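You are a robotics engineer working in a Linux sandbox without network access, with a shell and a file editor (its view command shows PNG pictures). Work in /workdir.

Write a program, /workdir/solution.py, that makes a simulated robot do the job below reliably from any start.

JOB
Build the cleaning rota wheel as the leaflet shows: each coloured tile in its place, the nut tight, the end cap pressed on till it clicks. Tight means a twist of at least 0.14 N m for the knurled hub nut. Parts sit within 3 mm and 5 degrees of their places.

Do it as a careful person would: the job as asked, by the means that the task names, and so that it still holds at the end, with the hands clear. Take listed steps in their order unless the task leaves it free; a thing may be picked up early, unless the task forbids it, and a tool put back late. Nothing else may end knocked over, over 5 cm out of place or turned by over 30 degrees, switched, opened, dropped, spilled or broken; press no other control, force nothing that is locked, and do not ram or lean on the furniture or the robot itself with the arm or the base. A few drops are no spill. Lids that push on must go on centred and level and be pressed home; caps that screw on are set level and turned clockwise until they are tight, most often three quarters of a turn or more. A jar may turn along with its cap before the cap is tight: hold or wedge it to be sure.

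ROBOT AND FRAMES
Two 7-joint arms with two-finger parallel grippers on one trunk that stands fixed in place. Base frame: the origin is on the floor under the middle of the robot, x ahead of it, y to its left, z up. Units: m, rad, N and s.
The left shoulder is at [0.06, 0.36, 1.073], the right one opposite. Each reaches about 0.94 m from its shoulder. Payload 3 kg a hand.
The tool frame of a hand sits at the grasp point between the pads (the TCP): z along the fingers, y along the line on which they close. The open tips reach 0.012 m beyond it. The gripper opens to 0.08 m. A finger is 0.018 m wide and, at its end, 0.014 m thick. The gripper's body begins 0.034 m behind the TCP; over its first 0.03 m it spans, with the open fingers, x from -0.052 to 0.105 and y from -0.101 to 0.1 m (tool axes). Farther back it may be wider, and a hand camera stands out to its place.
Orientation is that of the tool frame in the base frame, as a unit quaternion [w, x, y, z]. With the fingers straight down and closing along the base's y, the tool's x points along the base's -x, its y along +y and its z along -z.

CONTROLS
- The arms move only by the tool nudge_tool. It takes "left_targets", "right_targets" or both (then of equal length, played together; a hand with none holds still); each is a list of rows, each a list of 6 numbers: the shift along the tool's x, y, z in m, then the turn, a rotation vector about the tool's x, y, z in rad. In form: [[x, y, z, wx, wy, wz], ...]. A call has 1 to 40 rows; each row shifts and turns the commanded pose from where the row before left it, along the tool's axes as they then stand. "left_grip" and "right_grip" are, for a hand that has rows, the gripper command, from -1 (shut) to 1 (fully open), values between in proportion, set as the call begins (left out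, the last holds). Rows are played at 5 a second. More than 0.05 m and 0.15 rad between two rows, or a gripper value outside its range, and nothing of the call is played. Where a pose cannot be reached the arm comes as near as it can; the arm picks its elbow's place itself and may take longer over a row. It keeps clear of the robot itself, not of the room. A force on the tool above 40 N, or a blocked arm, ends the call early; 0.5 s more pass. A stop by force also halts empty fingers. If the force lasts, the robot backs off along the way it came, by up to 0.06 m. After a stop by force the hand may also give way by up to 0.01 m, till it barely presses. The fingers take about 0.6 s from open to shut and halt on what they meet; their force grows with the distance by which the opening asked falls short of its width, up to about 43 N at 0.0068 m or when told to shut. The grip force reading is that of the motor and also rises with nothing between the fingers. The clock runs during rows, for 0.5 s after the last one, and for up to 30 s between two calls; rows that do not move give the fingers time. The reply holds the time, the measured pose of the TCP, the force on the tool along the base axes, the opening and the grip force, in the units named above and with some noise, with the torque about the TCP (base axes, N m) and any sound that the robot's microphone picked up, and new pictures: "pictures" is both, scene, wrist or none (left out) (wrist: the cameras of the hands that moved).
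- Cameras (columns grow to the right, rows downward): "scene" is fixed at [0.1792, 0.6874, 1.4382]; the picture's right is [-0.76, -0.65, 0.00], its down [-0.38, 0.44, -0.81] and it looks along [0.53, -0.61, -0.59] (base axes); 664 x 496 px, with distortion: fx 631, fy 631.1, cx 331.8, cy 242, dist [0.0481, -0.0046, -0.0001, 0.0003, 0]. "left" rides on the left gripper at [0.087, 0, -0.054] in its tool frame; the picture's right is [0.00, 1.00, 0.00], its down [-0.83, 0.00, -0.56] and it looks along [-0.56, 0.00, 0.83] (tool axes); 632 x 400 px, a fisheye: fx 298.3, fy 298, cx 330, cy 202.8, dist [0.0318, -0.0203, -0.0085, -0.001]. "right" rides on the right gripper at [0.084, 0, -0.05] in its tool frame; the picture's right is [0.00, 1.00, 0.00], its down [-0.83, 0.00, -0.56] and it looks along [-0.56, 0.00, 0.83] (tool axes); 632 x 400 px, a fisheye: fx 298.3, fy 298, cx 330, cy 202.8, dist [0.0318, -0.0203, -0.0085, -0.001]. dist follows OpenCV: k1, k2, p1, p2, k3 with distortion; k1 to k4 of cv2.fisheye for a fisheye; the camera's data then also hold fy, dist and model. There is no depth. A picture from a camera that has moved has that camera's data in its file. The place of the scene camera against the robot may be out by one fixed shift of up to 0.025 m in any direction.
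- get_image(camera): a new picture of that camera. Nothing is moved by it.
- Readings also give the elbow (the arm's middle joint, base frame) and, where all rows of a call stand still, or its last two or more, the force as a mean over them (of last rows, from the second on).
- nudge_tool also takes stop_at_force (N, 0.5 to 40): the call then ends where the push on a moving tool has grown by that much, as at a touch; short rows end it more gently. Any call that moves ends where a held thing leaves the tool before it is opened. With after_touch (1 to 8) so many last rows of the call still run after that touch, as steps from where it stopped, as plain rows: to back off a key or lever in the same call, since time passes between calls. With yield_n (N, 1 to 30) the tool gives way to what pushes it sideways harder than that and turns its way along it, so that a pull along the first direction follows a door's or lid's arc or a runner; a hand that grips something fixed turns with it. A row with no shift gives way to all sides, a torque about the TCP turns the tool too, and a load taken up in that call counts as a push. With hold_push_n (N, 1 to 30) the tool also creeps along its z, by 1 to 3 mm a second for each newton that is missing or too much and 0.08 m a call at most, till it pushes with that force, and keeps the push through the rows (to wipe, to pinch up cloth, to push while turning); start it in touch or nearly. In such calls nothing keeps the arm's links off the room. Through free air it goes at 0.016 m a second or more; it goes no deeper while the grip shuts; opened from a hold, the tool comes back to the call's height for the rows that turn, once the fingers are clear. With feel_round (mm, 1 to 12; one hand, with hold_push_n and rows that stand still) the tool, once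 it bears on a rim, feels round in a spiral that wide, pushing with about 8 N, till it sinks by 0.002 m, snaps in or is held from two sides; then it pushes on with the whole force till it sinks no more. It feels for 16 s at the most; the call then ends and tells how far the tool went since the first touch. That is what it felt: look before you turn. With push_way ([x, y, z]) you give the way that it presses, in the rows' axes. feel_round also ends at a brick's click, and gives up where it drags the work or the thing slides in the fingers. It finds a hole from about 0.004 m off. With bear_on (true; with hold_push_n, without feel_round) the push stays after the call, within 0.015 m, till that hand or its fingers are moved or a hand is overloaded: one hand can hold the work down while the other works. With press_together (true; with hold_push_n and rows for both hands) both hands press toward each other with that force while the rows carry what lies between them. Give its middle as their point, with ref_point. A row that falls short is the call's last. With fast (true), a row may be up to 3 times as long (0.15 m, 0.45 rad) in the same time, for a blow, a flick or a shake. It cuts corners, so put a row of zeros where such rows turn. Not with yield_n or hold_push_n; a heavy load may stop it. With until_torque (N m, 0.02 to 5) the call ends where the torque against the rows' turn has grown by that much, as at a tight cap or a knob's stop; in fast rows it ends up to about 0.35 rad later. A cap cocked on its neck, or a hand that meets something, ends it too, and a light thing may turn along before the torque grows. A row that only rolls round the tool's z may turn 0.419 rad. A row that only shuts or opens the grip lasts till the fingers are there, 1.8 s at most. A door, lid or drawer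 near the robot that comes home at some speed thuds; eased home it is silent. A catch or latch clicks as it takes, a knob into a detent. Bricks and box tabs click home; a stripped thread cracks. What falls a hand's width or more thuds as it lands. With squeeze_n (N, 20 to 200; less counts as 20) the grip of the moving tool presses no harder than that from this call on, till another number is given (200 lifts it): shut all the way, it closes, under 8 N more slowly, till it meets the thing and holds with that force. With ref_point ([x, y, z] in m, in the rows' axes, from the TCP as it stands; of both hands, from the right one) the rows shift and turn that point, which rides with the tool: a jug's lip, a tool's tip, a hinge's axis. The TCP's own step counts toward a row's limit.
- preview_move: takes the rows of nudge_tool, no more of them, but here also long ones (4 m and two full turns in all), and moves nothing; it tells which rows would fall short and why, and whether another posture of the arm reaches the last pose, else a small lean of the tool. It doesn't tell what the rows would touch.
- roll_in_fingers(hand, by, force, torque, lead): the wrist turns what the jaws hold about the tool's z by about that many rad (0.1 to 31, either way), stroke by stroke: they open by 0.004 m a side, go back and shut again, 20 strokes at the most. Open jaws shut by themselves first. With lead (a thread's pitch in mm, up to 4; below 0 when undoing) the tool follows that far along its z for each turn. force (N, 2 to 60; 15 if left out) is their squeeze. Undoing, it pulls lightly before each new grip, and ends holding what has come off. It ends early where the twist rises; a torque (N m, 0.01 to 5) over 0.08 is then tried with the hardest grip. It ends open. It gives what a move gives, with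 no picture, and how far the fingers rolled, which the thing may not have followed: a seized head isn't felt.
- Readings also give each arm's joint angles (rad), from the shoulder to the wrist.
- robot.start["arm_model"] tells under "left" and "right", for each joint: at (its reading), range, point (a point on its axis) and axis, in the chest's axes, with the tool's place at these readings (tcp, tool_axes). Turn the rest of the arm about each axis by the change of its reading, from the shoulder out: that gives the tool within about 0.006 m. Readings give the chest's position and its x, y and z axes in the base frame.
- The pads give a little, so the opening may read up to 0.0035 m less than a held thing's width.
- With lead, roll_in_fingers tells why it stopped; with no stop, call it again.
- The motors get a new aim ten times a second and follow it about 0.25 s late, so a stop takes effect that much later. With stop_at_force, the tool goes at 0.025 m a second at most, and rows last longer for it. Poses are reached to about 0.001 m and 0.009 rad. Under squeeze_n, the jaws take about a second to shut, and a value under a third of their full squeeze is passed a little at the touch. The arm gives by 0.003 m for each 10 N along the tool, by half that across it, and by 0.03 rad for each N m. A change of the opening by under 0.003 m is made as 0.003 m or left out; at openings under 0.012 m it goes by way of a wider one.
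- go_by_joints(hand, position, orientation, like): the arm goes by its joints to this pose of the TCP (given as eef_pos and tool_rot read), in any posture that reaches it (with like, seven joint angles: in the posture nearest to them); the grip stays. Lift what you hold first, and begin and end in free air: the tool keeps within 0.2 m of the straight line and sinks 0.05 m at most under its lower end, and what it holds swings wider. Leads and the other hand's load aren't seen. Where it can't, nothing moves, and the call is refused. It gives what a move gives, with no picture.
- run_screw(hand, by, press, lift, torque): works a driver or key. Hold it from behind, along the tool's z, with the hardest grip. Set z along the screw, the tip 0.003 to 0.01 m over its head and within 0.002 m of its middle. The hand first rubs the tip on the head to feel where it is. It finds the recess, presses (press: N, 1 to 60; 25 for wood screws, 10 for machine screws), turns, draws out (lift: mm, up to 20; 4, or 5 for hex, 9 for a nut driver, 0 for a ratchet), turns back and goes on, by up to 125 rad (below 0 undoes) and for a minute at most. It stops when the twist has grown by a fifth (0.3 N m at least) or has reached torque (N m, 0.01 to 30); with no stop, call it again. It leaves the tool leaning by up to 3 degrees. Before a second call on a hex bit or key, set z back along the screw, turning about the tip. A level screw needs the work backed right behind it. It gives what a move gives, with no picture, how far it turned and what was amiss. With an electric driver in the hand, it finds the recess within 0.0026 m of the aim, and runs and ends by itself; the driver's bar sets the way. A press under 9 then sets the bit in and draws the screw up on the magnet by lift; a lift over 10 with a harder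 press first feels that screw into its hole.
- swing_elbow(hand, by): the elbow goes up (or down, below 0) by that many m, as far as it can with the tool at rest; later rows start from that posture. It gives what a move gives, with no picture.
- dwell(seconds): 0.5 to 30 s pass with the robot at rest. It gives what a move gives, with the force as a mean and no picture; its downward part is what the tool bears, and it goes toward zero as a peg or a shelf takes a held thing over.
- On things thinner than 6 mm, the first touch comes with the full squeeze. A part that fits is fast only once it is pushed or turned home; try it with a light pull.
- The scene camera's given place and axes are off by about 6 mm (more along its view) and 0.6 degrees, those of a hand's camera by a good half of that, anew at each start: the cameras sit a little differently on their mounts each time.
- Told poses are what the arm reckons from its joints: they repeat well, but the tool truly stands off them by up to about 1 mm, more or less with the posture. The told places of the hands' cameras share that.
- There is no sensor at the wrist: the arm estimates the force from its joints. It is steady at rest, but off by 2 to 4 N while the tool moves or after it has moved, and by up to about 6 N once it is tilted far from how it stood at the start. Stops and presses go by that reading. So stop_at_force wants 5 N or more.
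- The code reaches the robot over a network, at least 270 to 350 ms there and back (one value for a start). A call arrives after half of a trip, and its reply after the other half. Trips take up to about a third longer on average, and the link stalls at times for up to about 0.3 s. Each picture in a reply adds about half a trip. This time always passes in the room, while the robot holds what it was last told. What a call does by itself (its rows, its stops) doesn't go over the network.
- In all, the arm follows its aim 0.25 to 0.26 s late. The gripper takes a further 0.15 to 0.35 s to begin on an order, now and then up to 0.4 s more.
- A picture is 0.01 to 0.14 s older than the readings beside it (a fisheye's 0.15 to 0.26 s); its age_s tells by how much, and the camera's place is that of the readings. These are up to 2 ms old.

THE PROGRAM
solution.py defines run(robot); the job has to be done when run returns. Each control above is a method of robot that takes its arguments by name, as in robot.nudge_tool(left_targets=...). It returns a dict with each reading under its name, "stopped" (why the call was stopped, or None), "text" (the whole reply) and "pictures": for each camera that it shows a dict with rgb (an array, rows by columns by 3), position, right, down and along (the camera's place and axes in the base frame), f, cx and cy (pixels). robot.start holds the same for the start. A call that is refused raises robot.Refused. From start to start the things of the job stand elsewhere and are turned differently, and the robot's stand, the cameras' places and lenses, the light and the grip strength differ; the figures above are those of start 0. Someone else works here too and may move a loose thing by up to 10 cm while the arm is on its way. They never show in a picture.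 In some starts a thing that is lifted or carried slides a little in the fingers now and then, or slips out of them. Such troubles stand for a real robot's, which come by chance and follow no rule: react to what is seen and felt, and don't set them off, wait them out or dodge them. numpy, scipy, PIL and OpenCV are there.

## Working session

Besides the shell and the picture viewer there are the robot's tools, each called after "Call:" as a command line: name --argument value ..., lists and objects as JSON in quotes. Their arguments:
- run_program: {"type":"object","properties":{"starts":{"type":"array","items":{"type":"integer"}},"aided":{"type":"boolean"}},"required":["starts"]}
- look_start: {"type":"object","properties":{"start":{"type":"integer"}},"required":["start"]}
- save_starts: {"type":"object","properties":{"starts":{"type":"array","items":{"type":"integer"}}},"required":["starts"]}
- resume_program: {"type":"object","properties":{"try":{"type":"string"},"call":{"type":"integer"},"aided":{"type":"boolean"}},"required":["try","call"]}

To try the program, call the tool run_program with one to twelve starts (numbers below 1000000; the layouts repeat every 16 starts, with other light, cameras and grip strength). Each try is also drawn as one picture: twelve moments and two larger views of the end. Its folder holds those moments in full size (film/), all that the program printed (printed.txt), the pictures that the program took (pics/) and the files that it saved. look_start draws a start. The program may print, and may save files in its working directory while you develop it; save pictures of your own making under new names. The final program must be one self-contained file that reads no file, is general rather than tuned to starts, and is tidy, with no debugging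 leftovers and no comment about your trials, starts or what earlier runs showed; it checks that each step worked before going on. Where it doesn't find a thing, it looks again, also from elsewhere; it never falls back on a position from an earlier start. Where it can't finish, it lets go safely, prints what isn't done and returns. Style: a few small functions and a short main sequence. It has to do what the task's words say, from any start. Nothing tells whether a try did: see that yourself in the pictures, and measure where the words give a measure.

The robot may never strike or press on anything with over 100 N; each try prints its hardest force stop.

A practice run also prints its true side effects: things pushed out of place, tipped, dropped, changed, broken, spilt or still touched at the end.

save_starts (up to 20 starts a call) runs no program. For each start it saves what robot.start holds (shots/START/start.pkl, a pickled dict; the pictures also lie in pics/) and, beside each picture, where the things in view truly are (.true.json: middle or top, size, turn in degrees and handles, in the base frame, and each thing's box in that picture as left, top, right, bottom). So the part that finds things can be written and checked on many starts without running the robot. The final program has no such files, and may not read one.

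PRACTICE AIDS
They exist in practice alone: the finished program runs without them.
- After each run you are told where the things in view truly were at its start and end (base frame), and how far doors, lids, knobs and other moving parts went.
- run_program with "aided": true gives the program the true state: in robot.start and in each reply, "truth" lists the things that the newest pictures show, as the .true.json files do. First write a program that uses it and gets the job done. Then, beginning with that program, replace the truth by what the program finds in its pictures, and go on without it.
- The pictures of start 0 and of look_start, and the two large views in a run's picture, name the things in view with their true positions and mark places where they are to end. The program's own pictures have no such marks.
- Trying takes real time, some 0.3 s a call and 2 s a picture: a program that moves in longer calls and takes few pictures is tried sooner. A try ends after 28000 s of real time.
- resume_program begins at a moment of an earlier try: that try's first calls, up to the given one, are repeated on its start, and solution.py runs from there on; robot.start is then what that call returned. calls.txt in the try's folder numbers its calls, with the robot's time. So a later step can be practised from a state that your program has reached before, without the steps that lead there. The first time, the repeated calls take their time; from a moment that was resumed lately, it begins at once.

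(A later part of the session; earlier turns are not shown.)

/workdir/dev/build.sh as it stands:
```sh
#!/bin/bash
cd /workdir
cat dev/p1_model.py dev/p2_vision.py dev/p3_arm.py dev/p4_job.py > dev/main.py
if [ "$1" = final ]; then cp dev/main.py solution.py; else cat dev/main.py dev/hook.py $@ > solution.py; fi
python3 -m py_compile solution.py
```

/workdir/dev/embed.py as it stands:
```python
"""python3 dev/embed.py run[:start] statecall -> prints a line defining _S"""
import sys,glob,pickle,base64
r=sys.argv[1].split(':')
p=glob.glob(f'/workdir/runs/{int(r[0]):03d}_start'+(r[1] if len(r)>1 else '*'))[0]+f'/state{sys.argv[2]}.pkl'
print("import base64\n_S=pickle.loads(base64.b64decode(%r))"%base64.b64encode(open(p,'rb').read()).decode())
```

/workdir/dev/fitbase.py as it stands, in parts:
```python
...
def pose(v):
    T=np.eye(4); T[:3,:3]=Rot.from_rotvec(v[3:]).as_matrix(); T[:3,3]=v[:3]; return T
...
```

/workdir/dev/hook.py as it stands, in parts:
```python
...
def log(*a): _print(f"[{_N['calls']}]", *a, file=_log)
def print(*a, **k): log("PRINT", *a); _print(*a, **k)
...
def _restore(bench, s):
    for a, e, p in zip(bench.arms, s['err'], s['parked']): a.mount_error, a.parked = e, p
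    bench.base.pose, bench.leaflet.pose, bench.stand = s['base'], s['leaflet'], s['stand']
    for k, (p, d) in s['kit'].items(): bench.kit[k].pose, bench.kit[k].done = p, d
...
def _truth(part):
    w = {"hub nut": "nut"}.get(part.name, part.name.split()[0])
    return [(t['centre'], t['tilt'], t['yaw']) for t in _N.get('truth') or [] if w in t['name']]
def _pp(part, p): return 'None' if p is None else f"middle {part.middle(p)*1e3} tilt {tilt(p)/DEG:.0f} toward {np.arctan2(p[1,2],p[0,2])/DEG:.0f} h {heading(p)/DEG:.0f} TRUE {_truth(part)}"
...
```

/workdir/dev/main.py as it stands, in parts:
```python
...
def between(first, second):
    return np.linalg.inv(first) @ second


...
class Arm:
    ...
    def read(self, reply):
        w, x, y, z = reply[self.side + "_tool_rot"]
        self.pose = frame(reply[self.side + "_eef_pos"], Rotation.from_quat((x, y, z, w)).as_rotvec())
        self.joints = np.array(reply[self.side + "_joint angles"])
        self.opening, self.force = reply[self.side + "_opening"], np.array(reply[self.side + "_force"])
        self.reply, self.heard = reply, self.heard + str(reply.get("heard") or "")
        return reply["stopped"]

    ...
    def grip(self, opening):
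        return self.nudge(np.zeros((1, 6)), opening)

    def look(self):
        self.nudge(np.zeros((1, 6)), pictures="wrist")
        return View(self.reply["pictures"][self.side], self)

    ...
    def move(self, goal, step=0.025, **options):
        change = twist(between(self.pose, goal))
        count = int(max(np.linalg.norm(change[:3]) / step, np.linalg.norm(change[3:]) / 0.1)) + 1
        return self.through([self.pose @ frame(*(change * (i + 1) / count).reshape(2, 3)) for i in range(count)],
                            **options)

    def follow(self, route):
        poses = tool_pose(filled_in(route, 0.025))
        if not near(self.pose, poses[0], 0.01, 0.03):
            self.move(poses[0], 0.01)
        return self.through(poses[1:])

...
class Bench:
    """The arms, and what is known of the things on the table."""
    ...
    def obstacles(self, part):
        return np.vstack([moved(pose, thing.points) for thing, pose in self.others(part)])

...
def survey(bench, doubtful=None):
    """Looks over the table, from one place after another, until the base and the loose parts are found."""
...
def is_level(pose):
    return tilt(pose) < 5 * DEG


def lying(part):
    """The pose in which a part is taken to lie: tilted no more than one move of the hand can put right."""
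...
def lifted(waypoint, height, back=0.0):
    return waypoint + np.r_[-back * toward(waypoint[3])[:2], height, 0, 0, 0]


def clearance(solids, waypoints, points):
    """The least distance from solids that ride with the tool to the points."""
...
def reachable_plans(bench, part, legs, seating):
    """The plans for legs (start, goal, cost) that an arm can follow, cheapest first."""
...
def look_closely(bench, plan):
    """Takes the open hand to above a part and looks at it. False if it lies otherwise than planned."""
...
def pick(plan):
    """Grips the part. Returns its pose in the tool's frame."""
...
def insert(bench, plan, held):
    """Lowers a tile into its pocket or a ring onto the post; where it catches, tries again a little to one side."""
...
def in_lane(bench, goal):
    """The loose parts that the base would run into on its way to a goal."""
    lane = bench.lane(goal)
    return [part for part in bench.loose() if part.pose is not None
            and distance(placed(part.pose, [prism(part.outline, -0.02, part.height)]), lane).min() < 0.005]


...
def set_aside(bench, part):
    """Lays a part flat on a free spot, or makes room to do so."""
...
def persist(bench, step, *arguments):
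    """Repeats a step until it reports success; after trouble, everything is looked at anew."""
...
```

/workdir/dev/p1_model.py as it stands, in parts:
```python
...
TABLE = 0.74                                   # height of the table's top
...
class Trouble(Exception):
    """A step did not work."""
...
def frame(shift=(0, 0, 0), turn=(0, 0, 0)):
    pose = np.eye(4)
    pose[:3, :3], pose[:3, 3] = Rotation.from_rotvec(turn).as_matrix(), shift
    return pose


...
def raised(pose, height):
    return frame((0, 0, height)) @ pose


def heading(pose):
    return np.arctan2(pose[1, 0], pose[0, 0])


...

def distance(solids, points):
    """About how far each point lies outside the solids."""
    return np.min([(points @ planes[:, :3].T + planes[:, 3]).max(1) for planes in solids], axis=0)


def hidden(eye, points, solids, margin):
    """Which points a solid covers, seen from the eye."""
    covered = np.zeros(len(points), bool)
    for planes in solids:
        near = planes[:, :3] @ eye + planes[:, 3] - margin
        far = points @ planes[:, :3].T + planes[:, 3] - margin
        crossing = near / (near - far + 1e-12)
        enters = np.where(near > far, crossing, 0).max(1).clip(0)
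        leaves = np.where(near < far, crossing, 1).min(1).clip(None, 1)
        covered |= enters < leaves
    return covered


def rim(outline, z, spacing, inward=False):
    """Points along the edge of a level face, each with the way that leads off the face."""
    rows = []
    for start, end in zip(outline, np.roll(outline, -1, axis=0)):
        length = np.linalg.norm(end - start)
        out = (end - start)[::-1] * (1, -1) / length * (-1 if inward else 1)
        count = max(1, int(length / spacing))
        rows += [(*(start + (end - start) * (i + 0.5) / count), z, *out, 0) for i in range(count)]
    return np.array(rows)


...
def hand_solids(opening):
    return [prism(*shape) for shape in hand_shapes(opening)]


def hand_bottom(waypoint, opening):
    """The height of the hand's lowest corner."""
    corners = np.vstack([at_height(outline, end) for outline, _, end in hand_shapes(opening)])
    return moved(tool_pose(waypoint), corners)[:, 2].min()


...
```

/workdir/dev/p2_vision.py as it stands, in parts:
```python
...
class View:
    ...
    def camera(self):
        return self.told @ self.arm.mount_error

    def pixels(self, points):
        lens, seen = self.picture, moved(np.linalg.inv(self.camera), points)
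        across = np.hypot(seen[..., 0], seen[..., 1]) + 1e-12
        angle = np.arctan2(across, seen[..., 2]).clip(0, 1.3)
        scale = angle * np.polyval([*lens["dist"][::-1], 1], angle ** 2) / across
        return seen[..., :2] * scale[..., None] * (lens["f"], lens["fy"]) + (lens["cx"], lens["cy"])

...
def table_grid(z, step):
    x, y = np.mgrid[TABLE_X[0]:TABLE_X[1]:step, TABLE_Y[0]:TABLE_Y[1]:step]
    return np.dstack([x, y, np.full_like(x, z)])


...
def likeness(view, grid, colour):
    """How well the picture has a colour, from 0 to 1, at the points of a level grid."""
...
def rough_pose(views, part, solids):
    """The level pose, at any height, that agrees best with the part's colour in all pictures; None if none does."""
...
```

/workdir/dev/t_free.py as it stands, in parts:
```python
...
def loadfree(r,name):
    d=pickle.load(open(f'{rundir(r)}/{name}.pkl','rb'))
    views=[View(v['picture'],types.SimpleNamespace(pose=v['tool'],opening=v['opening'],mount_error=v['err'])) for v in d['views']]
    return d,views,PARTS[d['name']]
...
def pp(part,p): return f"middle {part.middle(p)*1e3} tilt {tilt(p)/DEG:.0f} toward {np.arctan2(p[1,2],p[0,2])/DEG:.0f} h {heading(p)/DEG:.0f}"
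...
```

View /tmp/v.png

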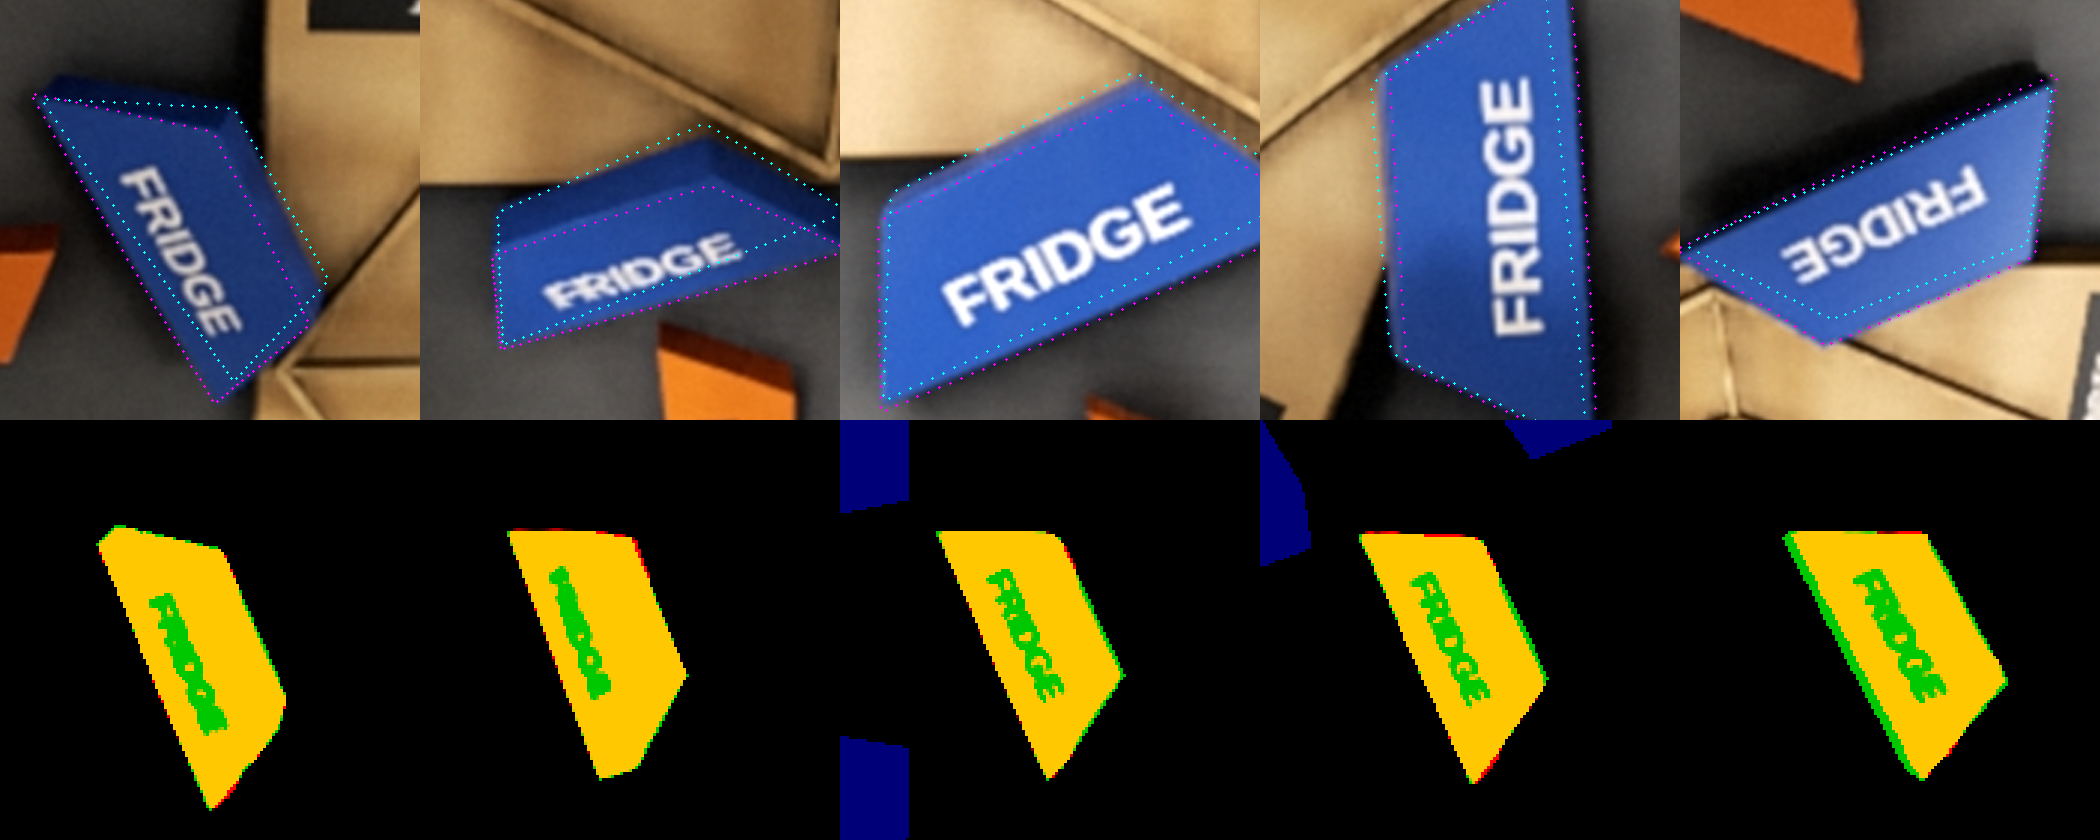

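```bash
cd /workdir; python3 dev/embed.py 16:7 333 > /tmp/s.py; cat > /tmp/x.py <<'EOF'
def _run(robot):
    bench = Bench(robot); _restore(bench, _S)
    for a in bench.arms: a.parked = False
    bench.handled = bench.kit['nut']
    survey(bench, bench.handled)
    persist(bench, mount, bench.kit['nut'])
EOF
dev/build.sh /tmp/s.py /tmp/x.py
```

```text
(no output)
```

Call:
resume_program --try "016_start7" --call 345 --aided true

```text
start 7: the program ran to its end; ended at 995 s after 67 calls; force stops 0; side effects: none; picture: runs/018_start7/film.png
truly, at the start (base frame, m): rota base middle [0.711, 0.041, 0.79], turned -82.0 degrees; red chore tile middle [0.767, 0.328, 0.748], turned -69.0 degrees; yellow chore tile middle [0.592, 0.325, 0.748], turned -55.0 degrees; blue chore tile middle [0.688, -0.193, 0.748], turned -77.0 degrees; orange chore tile middle [0.785, -0.183, 0.748], turned -89.0 degrees; green chore tile middle [0.686, 0.305, 0.748], turned -90.0 degrees; purple chore tile middle [0.581, -0.201, 0.748], turned -98.0 degrees; spacer bush middle [0.861, -0.141, 0.749], turned -97.0 degrees; room number wheel middle [0.92, 0.379, 0.749], turned -121.0 degrees; week disc middle [0.852, -0.23, 0.746], turned -90.0 degrees; brass collar middle [0.774, 0.234, 0.745], turned -63.0 degrees; knurled hub nut middle [0.746, -0.329, 0.748], turned -93.0 degrees; end cap middle [0.643, -0.3, 0.748], turned -79.0 degrees
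truly, at the end (base frame, m): rota base middle [0.711, 0.042, 0.79], turned -82.0 degrees; red chore tile middle [0.642, 0.032, 0.762], turned -82.0 degrees; yellow chore tile middle [0.693, -0.033, 0.762], turned -22.0 degrees; blue chore tile middle [0.773, -0.022, 0.762], turned 38.0 degrees; orange chore tile middle [0.804, 0.055, 0.762], turned 98.0 degrees; green chore tile middle [0.754, 0.12, 0.762], turned 158.0 degrees; purple chore tile middle [0.672, 0.109, 0.762], turned -142.0 degrees; room number wheel middle [0.723, 0.044, 0.781], turned -142.0 degrees; week disc middle [0.723, 0.044, 0.797], turned -80.0 degrees; brass collar middle [0.723, 0.043, 0.808], turned -64.0 degrees; knurled hub nut middle [0.723, 0.044, 0.829], turned -113.0 degrees; end cap middle [0.643, -0.3, 0.748], turned -79.0 degrees; leaflet middle [1.036, -0.062, 0.873], turned -78.0 degrees
```

```bash
cd /workdir; cut -c1-260 runs/018_start7/log.txt | grep -v "  \. \(go_by\|nudge . [0-9]*  t\)" | head -120; python3 dev/t_free.py 18:7 $(basename $(ls runs/018_start7/free*.pkl | head -1) .pkl)
```

```text
[0] > survey hub nut
[4]   fit#1 base share=1.00 at [723.45  44.83 739.02] h=7.9 tilt=0.1 change [-0.1   0.01 -0.87] r[ 0.01 -0.02  0.01]
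[4]   fit#2 hub nut share=0.23 at [ 691.44 -104.06  739.98] h=0.0 tilt=0.0 change [-2.56 -0.06 -0.02] r[0. 0. 0.]
[4]   fit#3 hub nut share=0.36 at [501.88  91.66 740.01] h=-0.0 tilt=0.0 change [-2.12 -2.34  0.01] r[ 0. -0. -0.]
[4]   fit#4 hub nut share=0.29 at [501.71  -5.   740.02] h=0.0 tilt=0.0 change [-4.29 -3.    0.02] r[-0. -0.  0.]
[4]   fit#5 end cap share=1.00 at [ 642.6  -299.26  739.94] h=0.0 tilt=0.0 change [ 2.6   6.74 -0.06] r[-0. -0.  0.]
[7]   fit#6 hub nut share=0.52 at [ 691.76 -106.96  739.99] h=0.0 tilt=0.0 change [-2.24  1.04 -0.01] r[-0. -0.  0.]
[7]   fit#7 hub nut share=0.26 at [ 672.76 -100.62  740.  ] h=-0.0 tilt=0.0 change [-1.24  3.38  0.  ] r[-0.  0. -0.]
[7]   fit#8 hub nut share=0.22 at [ 502.25 -144.31  740.01] h=-0.0 tilt=0.0 change [-1.75 -0.31  0.01] r[ 0. -0. -0.]
[10]   fit#9 hub nut share=0.46 at [ 689.65 -104.61  739.97] h=0.0 tilt=0.0 change [-0.35  3.39 -0.03] r[ 0. -0.  0.]
[10]   fit#10 hub nut share=0.58 at [501.03  -4.94 740.01] h=-0.0 tilt=0.0 change [-4.97  1.06  0.01] r[-0. -0. -0.]
[10]   fit#11 hub nut share=0.42 at [506.08 -59.53 740.  ] h=-0.0 tilt=0.0 change [0.08 0.47 0.  ] r[-0. -0. -0.]
[12]   fit#12 hub nut share=0.35 at [ 691.18 -115.89  740.  ] h=0.0 tilt=0.0 change [-0.82  0.11 -0.  ] r[ 0. -0.  0.]
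[12]   fit#13 hub nut share=0.23 at [504.12  95.06 739.99] h=0.0 tilt=0.0 change [ 0.12 -0.94 -0.01] r[0. 0. 0.]
[14]   fit#14 hub nut share=0.50 at [ 689.74 -103.98  739.93] h=0.0 tilt=0.0 change [ 3.74  8.02 -0.07] r[0. 0. 0.]
[17]   fit#15 hub nut share=0.23 at [ 700.99 -105.06  740.  ] h=0.0 tilt=0.0 change [ 2.99  2.94 -0.  ] r[-0.  0.  0.]
[17]   fit#16 hub nut share=0.23 at [ 679.23 -107.44  739.98] h=0.0 tilt=0.0 change [ 1.23 -5.44 -0.02] r[ 0. -0.  0.]
[17]   fit#17 hub nut share=0.27 at [838.23 -76.71 739.99] h=0.0 tilt=0.0 change [ 0.23  1.29 -0.01] r[-0.  0.  0.]
[19]   fit#18 hub nut share=0.60 at [ 693.47 -106.54  740.  ] h=-0.0 tilt=0.0 change [1.47 3.46 0.  ] r[ 0.   -0.01 -0.  ]
[19]   fit#19 hub nut share=0.27 at [ 673.58 -104.36  740.  ] h=-0.0 tilt=0.0 change [ 1.58 -0.36 -0.  ] r[ 0.  0. -0.]
[19]   fit#20 hub nut share=0.12 at [706.17 -95.27 740.  ] h=0.0 tilt=0.0 change [-1.83  2.73  0.  ] r[-0. -0.  0.]
[19] > rough_pose hub nut
[19] < rough_pose middle [ 694. -104.  748.] tilt 0 toward 0 h 0 TRUE [([0.691, -0.103, 0.755], 49, -113.0)] cpu 111.5
[19] > examine hub nut
[38] > free_pose hub nut
[38] < free_pose middle [ 692.59 -106.13  752.25] tilt 52 toward -82 h 3 TRUE [([0.691, -0.103, 0.755], 49, -113.0)] match 0.53 views 5 cpu 2.0
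[38]   fit#21 hub nut share=0.23 at [ 692.6  -105.89  743.3 ] h=-0.1 tilt=1.6 change [ 0.02  0.24 -0.95] r[-0.52  1.52 -0.04]
[38]   fit#22 hub nut share=0.46 at [ 691.04 -103.22  745.24] h=0.0 tilt=1.1 change [-1.54  2.9   0.99] r[-1.06  0.07  0.01]
[38]   fit#23 hub nut share=0.29 at [ 691.03 -105.59  739.49] h=-0.0 tilt=0.3 change [-1.56  0.54 -4.76] r[ 0.34  0.02 -0.  ]
[38]   fit#24 hub nut share=0.31 at [ 690.94 -104.76  742.02] h=0.0 tilt=0.5 change [-1.65  1.37 -2.23] r[-0.25 -0.49 -0.  ]
[38]   fit#25 hub nut share=0.65 at [ 691.49 -108.56  745.07] h=0.2 tilt=5.1 change [-1.1  -2.43  0.82] r[4.89 1.53 0.12]
[38]   fit#26 hub nut share=0.19 at [ 692.16 -102.94  740.06] h=-0.0 tilt=2.2 change [-1.84  1.06  0.06] r[ 1.31 -1.82 -0.02]
[38]   fit#27 hub nut share=0.38 at [ 691.03 -104.85  741.57] h=0.0 tilt=0.4 change [-2.97 -0.85  1.57] r[0.36 0.02 0.  ]
[38]   fit#28 hub nut share=0.30 at [ 690.58 -104.12  737.29] h=-0.0 tilt=0.2 change [-3.42 -0.12 -2.71] r[-0.04 -0.14 -0.  ]
[38]   fit#29 hub nut share=0.27 at [ 691.39 -104.72  739.78] h=0.0 tilt=0.6 change [-2.61 -0.72 -0.22] r[ 0.21 -0.61  0.  ]
[38]   fit#30 hub nut share=0.65 at [ 691.71 -107.22  743.01] h=-0.0 tilt=5.0 change [-2.29 -3.22  3.01] r[ 4.97  0.77 -0.04]
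[38] < examine middle [ 692.59 -106.13  752.25] tilt 52 toward -82 h 3 TRUE [([0.691, -0.103, 0.755], 49, -113.0)] cpu 2.4
[38] < survey {'blue': [772.0, -24.0], 'yellow': [692.0, -32.0], 'red': [642.0, 33.0], 'purple': [673.0, 107.0], 'green': [754.0, 119.0], 'orange': [804.0, 56.0], 'spacer': [723.0, 42.0], 'wheel': [723.0, 44.0], 'disc': [724.0, 43.0], 'collar': [724.0, 44.0], 
[38] > mount hub nut
[38] > plan_aside hub nut
[38] < plan_aside right take [ 0.69 -0.11  0.76] aim -89->-89 lean -21->30 roll -7 back 0.003 open 0.048 lift 0.04 seating False goal [ 0.63 -0.14] cost 2.3 q [ 0.06  0.61  0.28  1.66  0.29  0.92 -1.49] cpu 1.9
[42]   . nudge r 1 {'right_grip': 0.195} t=947.5 [0.6933, -0.1099, 0.8101] F [-0.3, -0.1, 0.2] op 0.0482  
[44]   . nudge r 5 {'stop_at_force': 9} t=950.9 [0.6939, -0.1114, 0.761] F [-2.3, 0.2, -0.4] op 0.0482  
[45]   . nudge r 1 {'right_grip': -1.0} t=952.9 [0.6939, -0.1113, 0.7605] F [-1.3, -0.3, 0.2] op 0.0304  
[47]   . nudge r 7 {'stop_at_force': 7} t=959.5 [0.626, -0.1364, 0.7595] F [-1.5, -1.2, -0.6] op 0.0302  stopped in row 7 (right hand): the force on the tool changed by as much as was asked; the commanded pose now lies on the row's line, as far along as the to
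[48]   . nudge r 1 {'right_grip': 0.02} t=960.8 [0.626, -0.1364, 0.7595] F [-1.4, -1.1, -0.9] op 0.0412  
[50]   fit#31 hub nut share=0.75 at [ 626.5  -135.55  740.03] h=0.6 tilt=0.0 change [0.65 4.45 0.03] r[0.   0.01 0.  ]
[50] < mount checkpoint 50 cpu 2.0
[50] > mount hub nut
[50] > best_plan hub nut
[50] < best_plan right take [ 0.63 -0.14  0.76] aim 76->66 lean 40->40 roll -0 back 0.004 open 0.048 lift 0.04 seating True goal [0.72 0.04] cost 0.5 q [ 0.35  0.34 -0.06  2.14  1.23  0.64  1.1 ] cpu 0.4
[54]   . nudge r 1 {'right_grip': 0.195} t=972.8 [0.6251, -0.1402, 0.807] F [-1.2, 0.5, -1.4] op 0.0482  
[55]   fit#32 hub nut share=0.88 at [ 626.33 -136.94  739.94] h=0.6 tilt=0.0 change [-0.19 -1.4  -0.09] r[ 0. -0. -0.]
[57]   . nudge r 5 {'stop_at_force': 9} t=977.2 [0.6249, -0.1417, 0.7572] F [-0.7, 1.0, -0.7] op 0.0482  
[58]   . nudge r 1 {'right_grip': -1.0} t=979.1 [0.6247, -0.1409, 0.7573] F [-1.7, 0.3, -0.1] op 0.031  
[59] > insert
[60]   fit#33 hub nut share=0.71 at [724.33  44.9  852.72] h=-8.6 tilt=0.5 change [1.16 0.56 0.41] r[ 0.54 -0.08 -0.09] held [-7.09  0.97 16.2 ]
[60]   fit#34 base share=0.95 at [723.25  42.88 740.11] h=7.8 tilt=0.0 change [-0.47 -1.9   1.09] r[-0.09 -0.05 -0.11]
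[61]   . nudge r 1 {'stop_at_force': 10} t=985.6 [0.7207, 0.0383, 0.8608] F [-2.1, -0.2, -0.5] op 0.031  
[62]   . nudge r 1 {'stop_at_force': 10} t=986.7 [0.7204, 0.0388, 0.861] F [-0.2, 0.3, -1.1] op 0.031  
[63]   . nudge r 5 {'stop_at_force': 6} t=988.8 [0.7207, 0.0389, 0.8532] F [-0.9, -1.3, -1.1] op 0.031  
[63] < insert <class 'numpy.ndarray'> cpu 0.1
[64]   . nudge r 4 {'stop_at_force': 8} t=990.7 [0.7204, 0.0382, 0.8381] F [-1.4, -0.9, -0.3] op 0.0308  stopped in row 4 (right hand): the force on the tool changed by as much as was asked; the commanded pose now lies on the row's line, as far along as the to
[65]   . nudge r 1 {'right_grip': 0.02} t=992.2 [0.7203, 0.0393, 0.8381] F [-1.4, 0.1, -0.4] op 0.0408  
[67]   fit#35 base share=1.00 at [722.98  43.34 740.13] h=7.9 tilt=0.0 change [-0.2   0.49  0.02] r[-0.03 -0.    0.02]
[67]   fit#36 hub nut share=0.75 at [723.58  42.44 821.09] h=7.9 tilt=1.7 change [ 0.49 -1.02 -0.04] r[-1.19 -1.23  0.01]
[67] in_place hub nut True [ 0.49 -1.02 -0.04] r[-1.19 -1.23  0.01]
[67] < mount checkpoint 67 cpu 0.6
[67] END cpu 127.174597026
[([0.691, -0.103, 0.755], 49, -113.0)]
rough middle [ 694. -104.  748.] tilt 0 toward 0 h 0
middle [ 692.31 -106.36  752.05] tilt 51 toward -84 h 2 0.530015622348925 1.934166669845581
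```

View /tmp/v.png

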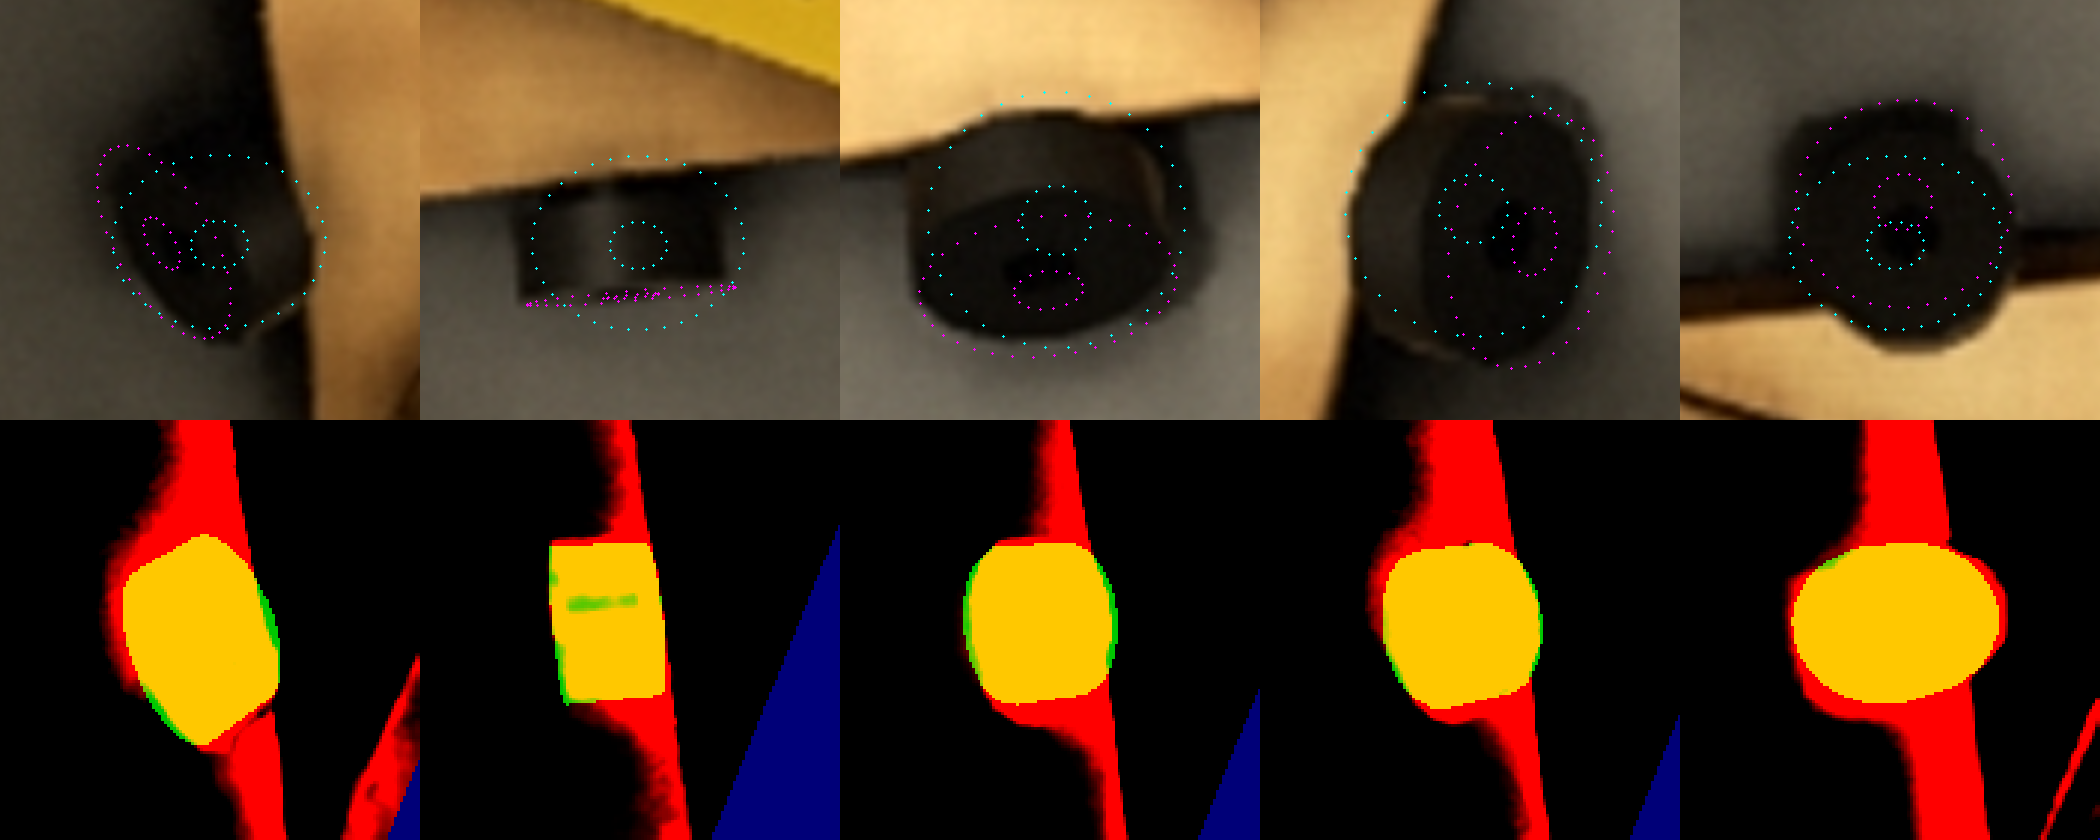

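```bash
cd /workdir; cat > /tmp/prof.py <<'EOF'
import sys; sys.path.insert(0,'/workdir/dev')
from t_free import *
import cProfile,pstats
d,views,part=loadfree('18:7','rough0019')
print(len(views),len(d['solids']),[len(s) for s in d['solids']])
pr=cProfile.Profile(); pr.enable()
p=rough_pose(views[:3],part,d['solids']); pr.disable(); print(pp(part,p))
pstats.Stats(pr).sort_stats('tottime').print_stats(8)
EOF
OMP_NUM_THREADS=1 python3 /tmp/prof.py | cut -c1-160
```

```text
7 15 [6, 10, 4, 6, 6, 6, 6, 6, 6, 38, 38, 38, 38, 38, 38]
middle [ 690. -108.  748.] tilt 0 toward 0 h 0
         141230 function calls in 37.930 seconds

   Ordered by: internal time
   List reduced from 172 to 8 due to restriction <8>

   ncalls  tottime  percall  cumtime  percall filename:lineno(function)
    13374   19.886    0.001   19.886    0.001 {method 'reduce' of 'numpy.ufunc' objects}
      360   15.475    0.043   35.296    0.098 <string>:129(hidden)
      720    0.478    0.001    0.770    0.001 <string>:307(pixels)
       54    0.378    0.007    0.378    0.007 {filter2D}
      360    0.201    0.001   36.113    0.100 <string>:318(shows)
      360    0.192    0.001    0.192    0.001 {remap}
     1062    0.149    0.000    0.150    0.000 <string>:46(moved)
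```

```bash
cd /workdir; python3 - <<'EOF'
p='dev/p1_model.py'; s=open(p).read()
old=s[s.index('def distance(solids, points):'):s.index('def rim(outline')]
new='''def distance(solids, points):
    """About how far each point lies outside the solids."""
    return np.min([(planes[:, :3] @ points.T + planes[:, 3:]).max(0) for planes in solids], axis=0)


def hidden(eye, points, solids, margin):
    """Which points a solid covers, seen from the eye."""
    covered, rays = np.zeros(len(points), bool), (points - eye).T.astype(np.float32)
    for planes in solids:
        outside = planes[:, :3] @ eye + planes[:, 3] - margin
        enters, leaves, live = np.zeros(len(points)), np.ones(len(points)), np.flatnonzero(~covered)
        for plane in np.argsort(np.arange(len(planes)) % 9, kind="stable"):
            pass
    return covered


'''
EOF
cat > /tmp/h.py <<'EOF'
import sys; sys.path.insert(0,'/workdir/dev')
from t_free import *
d,views,part=loadfree('18:7','rough0019')
v=views[0]; pts=table_grid(0.75,0.002).reshape(-1,3); eye=v.camera[:3,3]; sol=[*v.hand,*d['solids']]
t=time.time(); a=hidden(eye,pts,sol,0.0015); print(time.time()-t,a.mean())
def hidden2(eye, points, solids, margin):
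    covered, rays = np.zeros(len(points), bool), np.ascontiguousarray((points - eye).T, np.float32)
    for planes in solids:
        outside = (planes[:, :3] @ eye + planes[:, 3] - margin).astype(np.float32)
        closing = -planes[:, :3].astype(np.float32) @ rays / outside[:, None]
        enters = closing[outside > 0].min(0, initial=np.inf)
        leaves = closing[outside < 0].max(0, initial=1)
        covered |= enters > leaves
    return covered
t=time.time(); b=hidden2(eye,pts,sol,0.0015); print(time.time()-t,b.mean(),(a!=b).sum())
def hidden3(eye, points, solids, margin):
    covered, rays = np.zeros(len(points), bool), np.ascontiguousarray((points - eye).T, np.float32)
    for planes in solids:
        outside = planes[:, :3] @ eye + planes[:, 3] - margin
        pace = (-planes[:, :3] / outside[:, None]).astype(np.float32)
        covered |= (pace[outside > 0] @ rays).min(0, initial=np.inf) > (pace[outside < 0] @ rays).max(0, initial=1)
    return covered
t=time.time(); b=hidden3(eye,pts,sol,0.0015); print(time.time()-t,b.mean(),(a!=b).sum())
t=time.time(); v.pixels(pts); print(time.time()-t)
t=time.time(); likeness(v,table_grid(0.75,0.002),'black'); print(time.time()-t)
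EOF
OMP_NUM_THREADS=1 python3 /tmp/h.py
```

```text
1.2906794548034668 0.2402014652014652
0.0743255615234375 0.2402014652014652 0
0.0459141731262207 0.2402014652014652 0
0.007106781005859375
0.02125263214111328
```

```bash
cd /workdir; python3 - <<'EOF'
p='dev/p1_model.py'; s=open(p).read()
old=s[s.index('def distance(solids, points):'):s.index('def rim(outline')]
new='''def distance(solids, points):
    """About how far each point lies outside the solids."""
    return np.min([(planes[:, :3] @ points.T + planes[:, 3:]).max(0) for planes in solids], axis=0)


def hidden(eye, points, solids, margin):
    """Which points a solid covers: the line of sight passes all its planes inward before it passes one outward."""
    covered, rays = np.zeros(len(points), bool), np.ascontiguousarray((points - eye).T, np.float32)
    for planes in solids:
        outside = planes[:, :3] @ eye + planes[:, 3] - margin
        pace = (-planes[:, :3] / outside[:, None]).astype(np.float32)
        covered |= (pace[outside > 0] @ rays).min(0, initial=np.inf) > (pace[outside < 0] @ rays).max(0, initial=1)
    return covered


'''
s=s.replace(old,new); open(p,'w').write(s)
EOF
dev/build.sh; OMP_NUM_THREADS=1 python3 /tmp/prof.py | cut -c1-160 | head -16
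cat > dev/drop.py <<'EOF'
def _drop(bench, part, x, y, z, turn=0.0, tip=(0, 0, 0)):
    """Drops the part with its underside's middle at (x, y, z) in the base's frame."""
    log("=== DROP", part.name, x, y, z, turn, tip)
    goal = bench.base.pose @ frame((x, y, z))
    legs = [(lying(part), frame(goal[:3, 3], (0, 0, heading(part.pose) + turn)), 0)]
    plans = reachable_plans(bench, part, legs, False)
    pts = bench.obstacles(part)
    for plan in plans:
        plan.opening = min(part.width + 0.012, 0.08)
        if clearance(hand_solids(plan.opening), [plan.take, plan.put], pts[pts[:, 2] > hand_bottom(plan.take, part.width)]) > 0.002: break
    else:
        log("no drop plan"); return False
    arm = plan.arm
    look_closely(bench, plan); held = pick(plan)
    high = 0.125
    arm.follow([plan.take, lifted(plan.take, TABLE + high - plan.start[2, 3]), lifted(plan.put, TABLE + high - plan.goal[2, 3]), plan.put])
    if np.any(tip): arm.move(arm.pose @ frame(turn=tip))
    arm.grip(part.width + 0.015); arm.move(raised(arm.pose, 0.04)); arm.look()
    log("dropped:", _truth(part)); part.done = False; bench.handled = part
    return True
def _lay(bench, part):
    if part.pose is None: raise Trouble(f"the {part.name} is not to be seen")
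    if is_level(part.pose) and part.pose[2, 3] < TABLE + 0.003 and not in_lane(bench, bench.base.pose[:2, 3] + 1e-4).count(part): return True
    set_aside(bench, part)
def _recover(bench, part, step=None):
    survey(bench, part); log("after survey", _pp(part, part.pose))
    try: persist(bench, step or _lay, part)
    except Trouble as t:
        log("FAILED", t); return False
    log("=== RECOVERED", _pp(part, part.pose)); return True
EOF
```

```text
7 15 [6, 10, 4, 6, 6, 6, 6, 6, 6, 38, 38, 38, 38, 38, 38]
middle [ 690. -108.  748.] tilt 0 toward 0 h 0
         113690 function calls in 3.307 seconds

   Ordered by: internal time
   List reduced from 171 to 8 due to restriction <8>

   ncalls  tottime  percall  cumtime  percall filename:lineno(function)
    13374    0.668    0.000    0.668    0.000 {method 'reduce' of 'numpy.ufunc' objects}
      360    0.592    0.002    0.859    0.002 <string>:129(hidden)
      720    0.455    0.001    0.697    0.001 <string>:304(pixels)
       54    0.378    0.007    0.378    0.007 {filter2D}
      360    0.193    0.001    0.193    0.001 {remap}
      360    0.167    0.000    1.610    0.004 <string>:315(shows)
     1062    0.137    0.000    0.137    0.000 <string>:46(moved)
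       72    0.074    0.001    1.740    0.024 <string>:361(guesses)
```

```bash
cd /workdir; python3 dev/embed.py 16:7 333 > /tmp/s.py; cat > /tmp/x.py <<'EOF'
def _run(robot):
    bench = Bench(robot); _restore(bench, _S)
    for a in bench.arms: a.parked = False
    cap = bench.kit['cap']
    bench.kit['nut'].pose = frame((0.691, -0.103, TABLE))
    for x, y, z in ((-0.04, -0.2, 0.04), (-0.02, -0.11, 0.113), (-0.02, -0.04, 0.113)):
        if _drop(bench, cap, x, y, z):
            nut = bench.kit['nut']; nut.done, nut.seat = True, between(bench.base.pose, frame((0.691, -0.103, TABLE + 0.005)))
            if not _recover(bench, cap): break
EOF
dev/build.sh dev/drop.py /tmp/s.py /tmp/x.py
```

```text
(no output)
```

Call:
resume_program --try "016_start7" --call 345 --aided true

```text
start 7: the program ran to its end; ended at 1832 s after 403 calls; force stops 0; side effects: none; picture: runs/019_start7/film.png
truly, at the start (base frame, m): rota base middle [0.711, 0.041, 0.79], turned -82.0 degrees; red chore tile middle [0.767, 0.328, 0.748], turned -69.0 degrees; yellow chore tile middle [0.592, 0.325, 0.748], turned -55.0 degrees; blue chore tile middle [0.688, -0.193, 0.748], turned -77.0 degrees; orange chore tile middle [0.785, -0.183, 0.748], turned -89.0 degrees; green chore tile middle [0.686, 0.305, 0.748], turned -90.0 degrees; purple chore tile middle [0.581, -0.201, 0.748], turned -98.0 degrees; spacer bush middle [0.861, -0.141, 0.749], turned -97.0 degrees; room number wheel middle [0.92, 0.379, 0.749], turned -121.0 degrees; week disc middle [0.852, -0.23, 0.746], turned -90.0 degrees; brass collar middle [0.774, 0.234, 0.745], turned -63.0 degrees; knurled hub nut middle [0.746, -0.329, 0.748], turned -93.0 degrees; end cap middle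 [0.643, -0.3, 0.748], turned -79.0 degrees
truly, at the end (base frame, m): rota base middle [0.742, 0.122, 0.79], turned -82.0 degrees; red chore tile middle [0.673, 0.112, 0.762], turned -82.0 degrees; yellow chore tile middle [0.724, 0.048, 0.762], turned -22.0 degrees; blue chore tile middle [0.805, 0.059, 0.762], turned 38.0 degrees; orange chore tile middle [0.836, 0.136, 0.762], turned 98.0 degrees; green chore tile middle [0.785, 0.2, 0.762], turned 158.0 degrees; purple chore tile middle [0.703, 0.189, 0.762], turned -142.0 degrees; room number wheel middle [0.755, 0.124, 0.781], turned -142.0 degrees; week disc middle [0.754, 0.124, 0.797], turned -80.0 degrees; brass collar middle [0.754, 0.124, 0.808], turned -64.0 degrees; knurled hub nut middle [0.689, -0.101, 0.748], turned -98.0 degrees; end cap middle [0.74, 0.083, 0.785], turned 20.0 degrees; leaflet middle [1.036, -0.062, 0.873], turned -78.0 degrees
the end cap is not where it was; looking again
the end cap is not where it was; looking again
no hand can get at the end cap; looking again
no hand can get at the end cap; looking again
no hand can get at the end cap; looking again
no hand can get at the end cap; looking again
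no hand can get at the end cap; looking again
```

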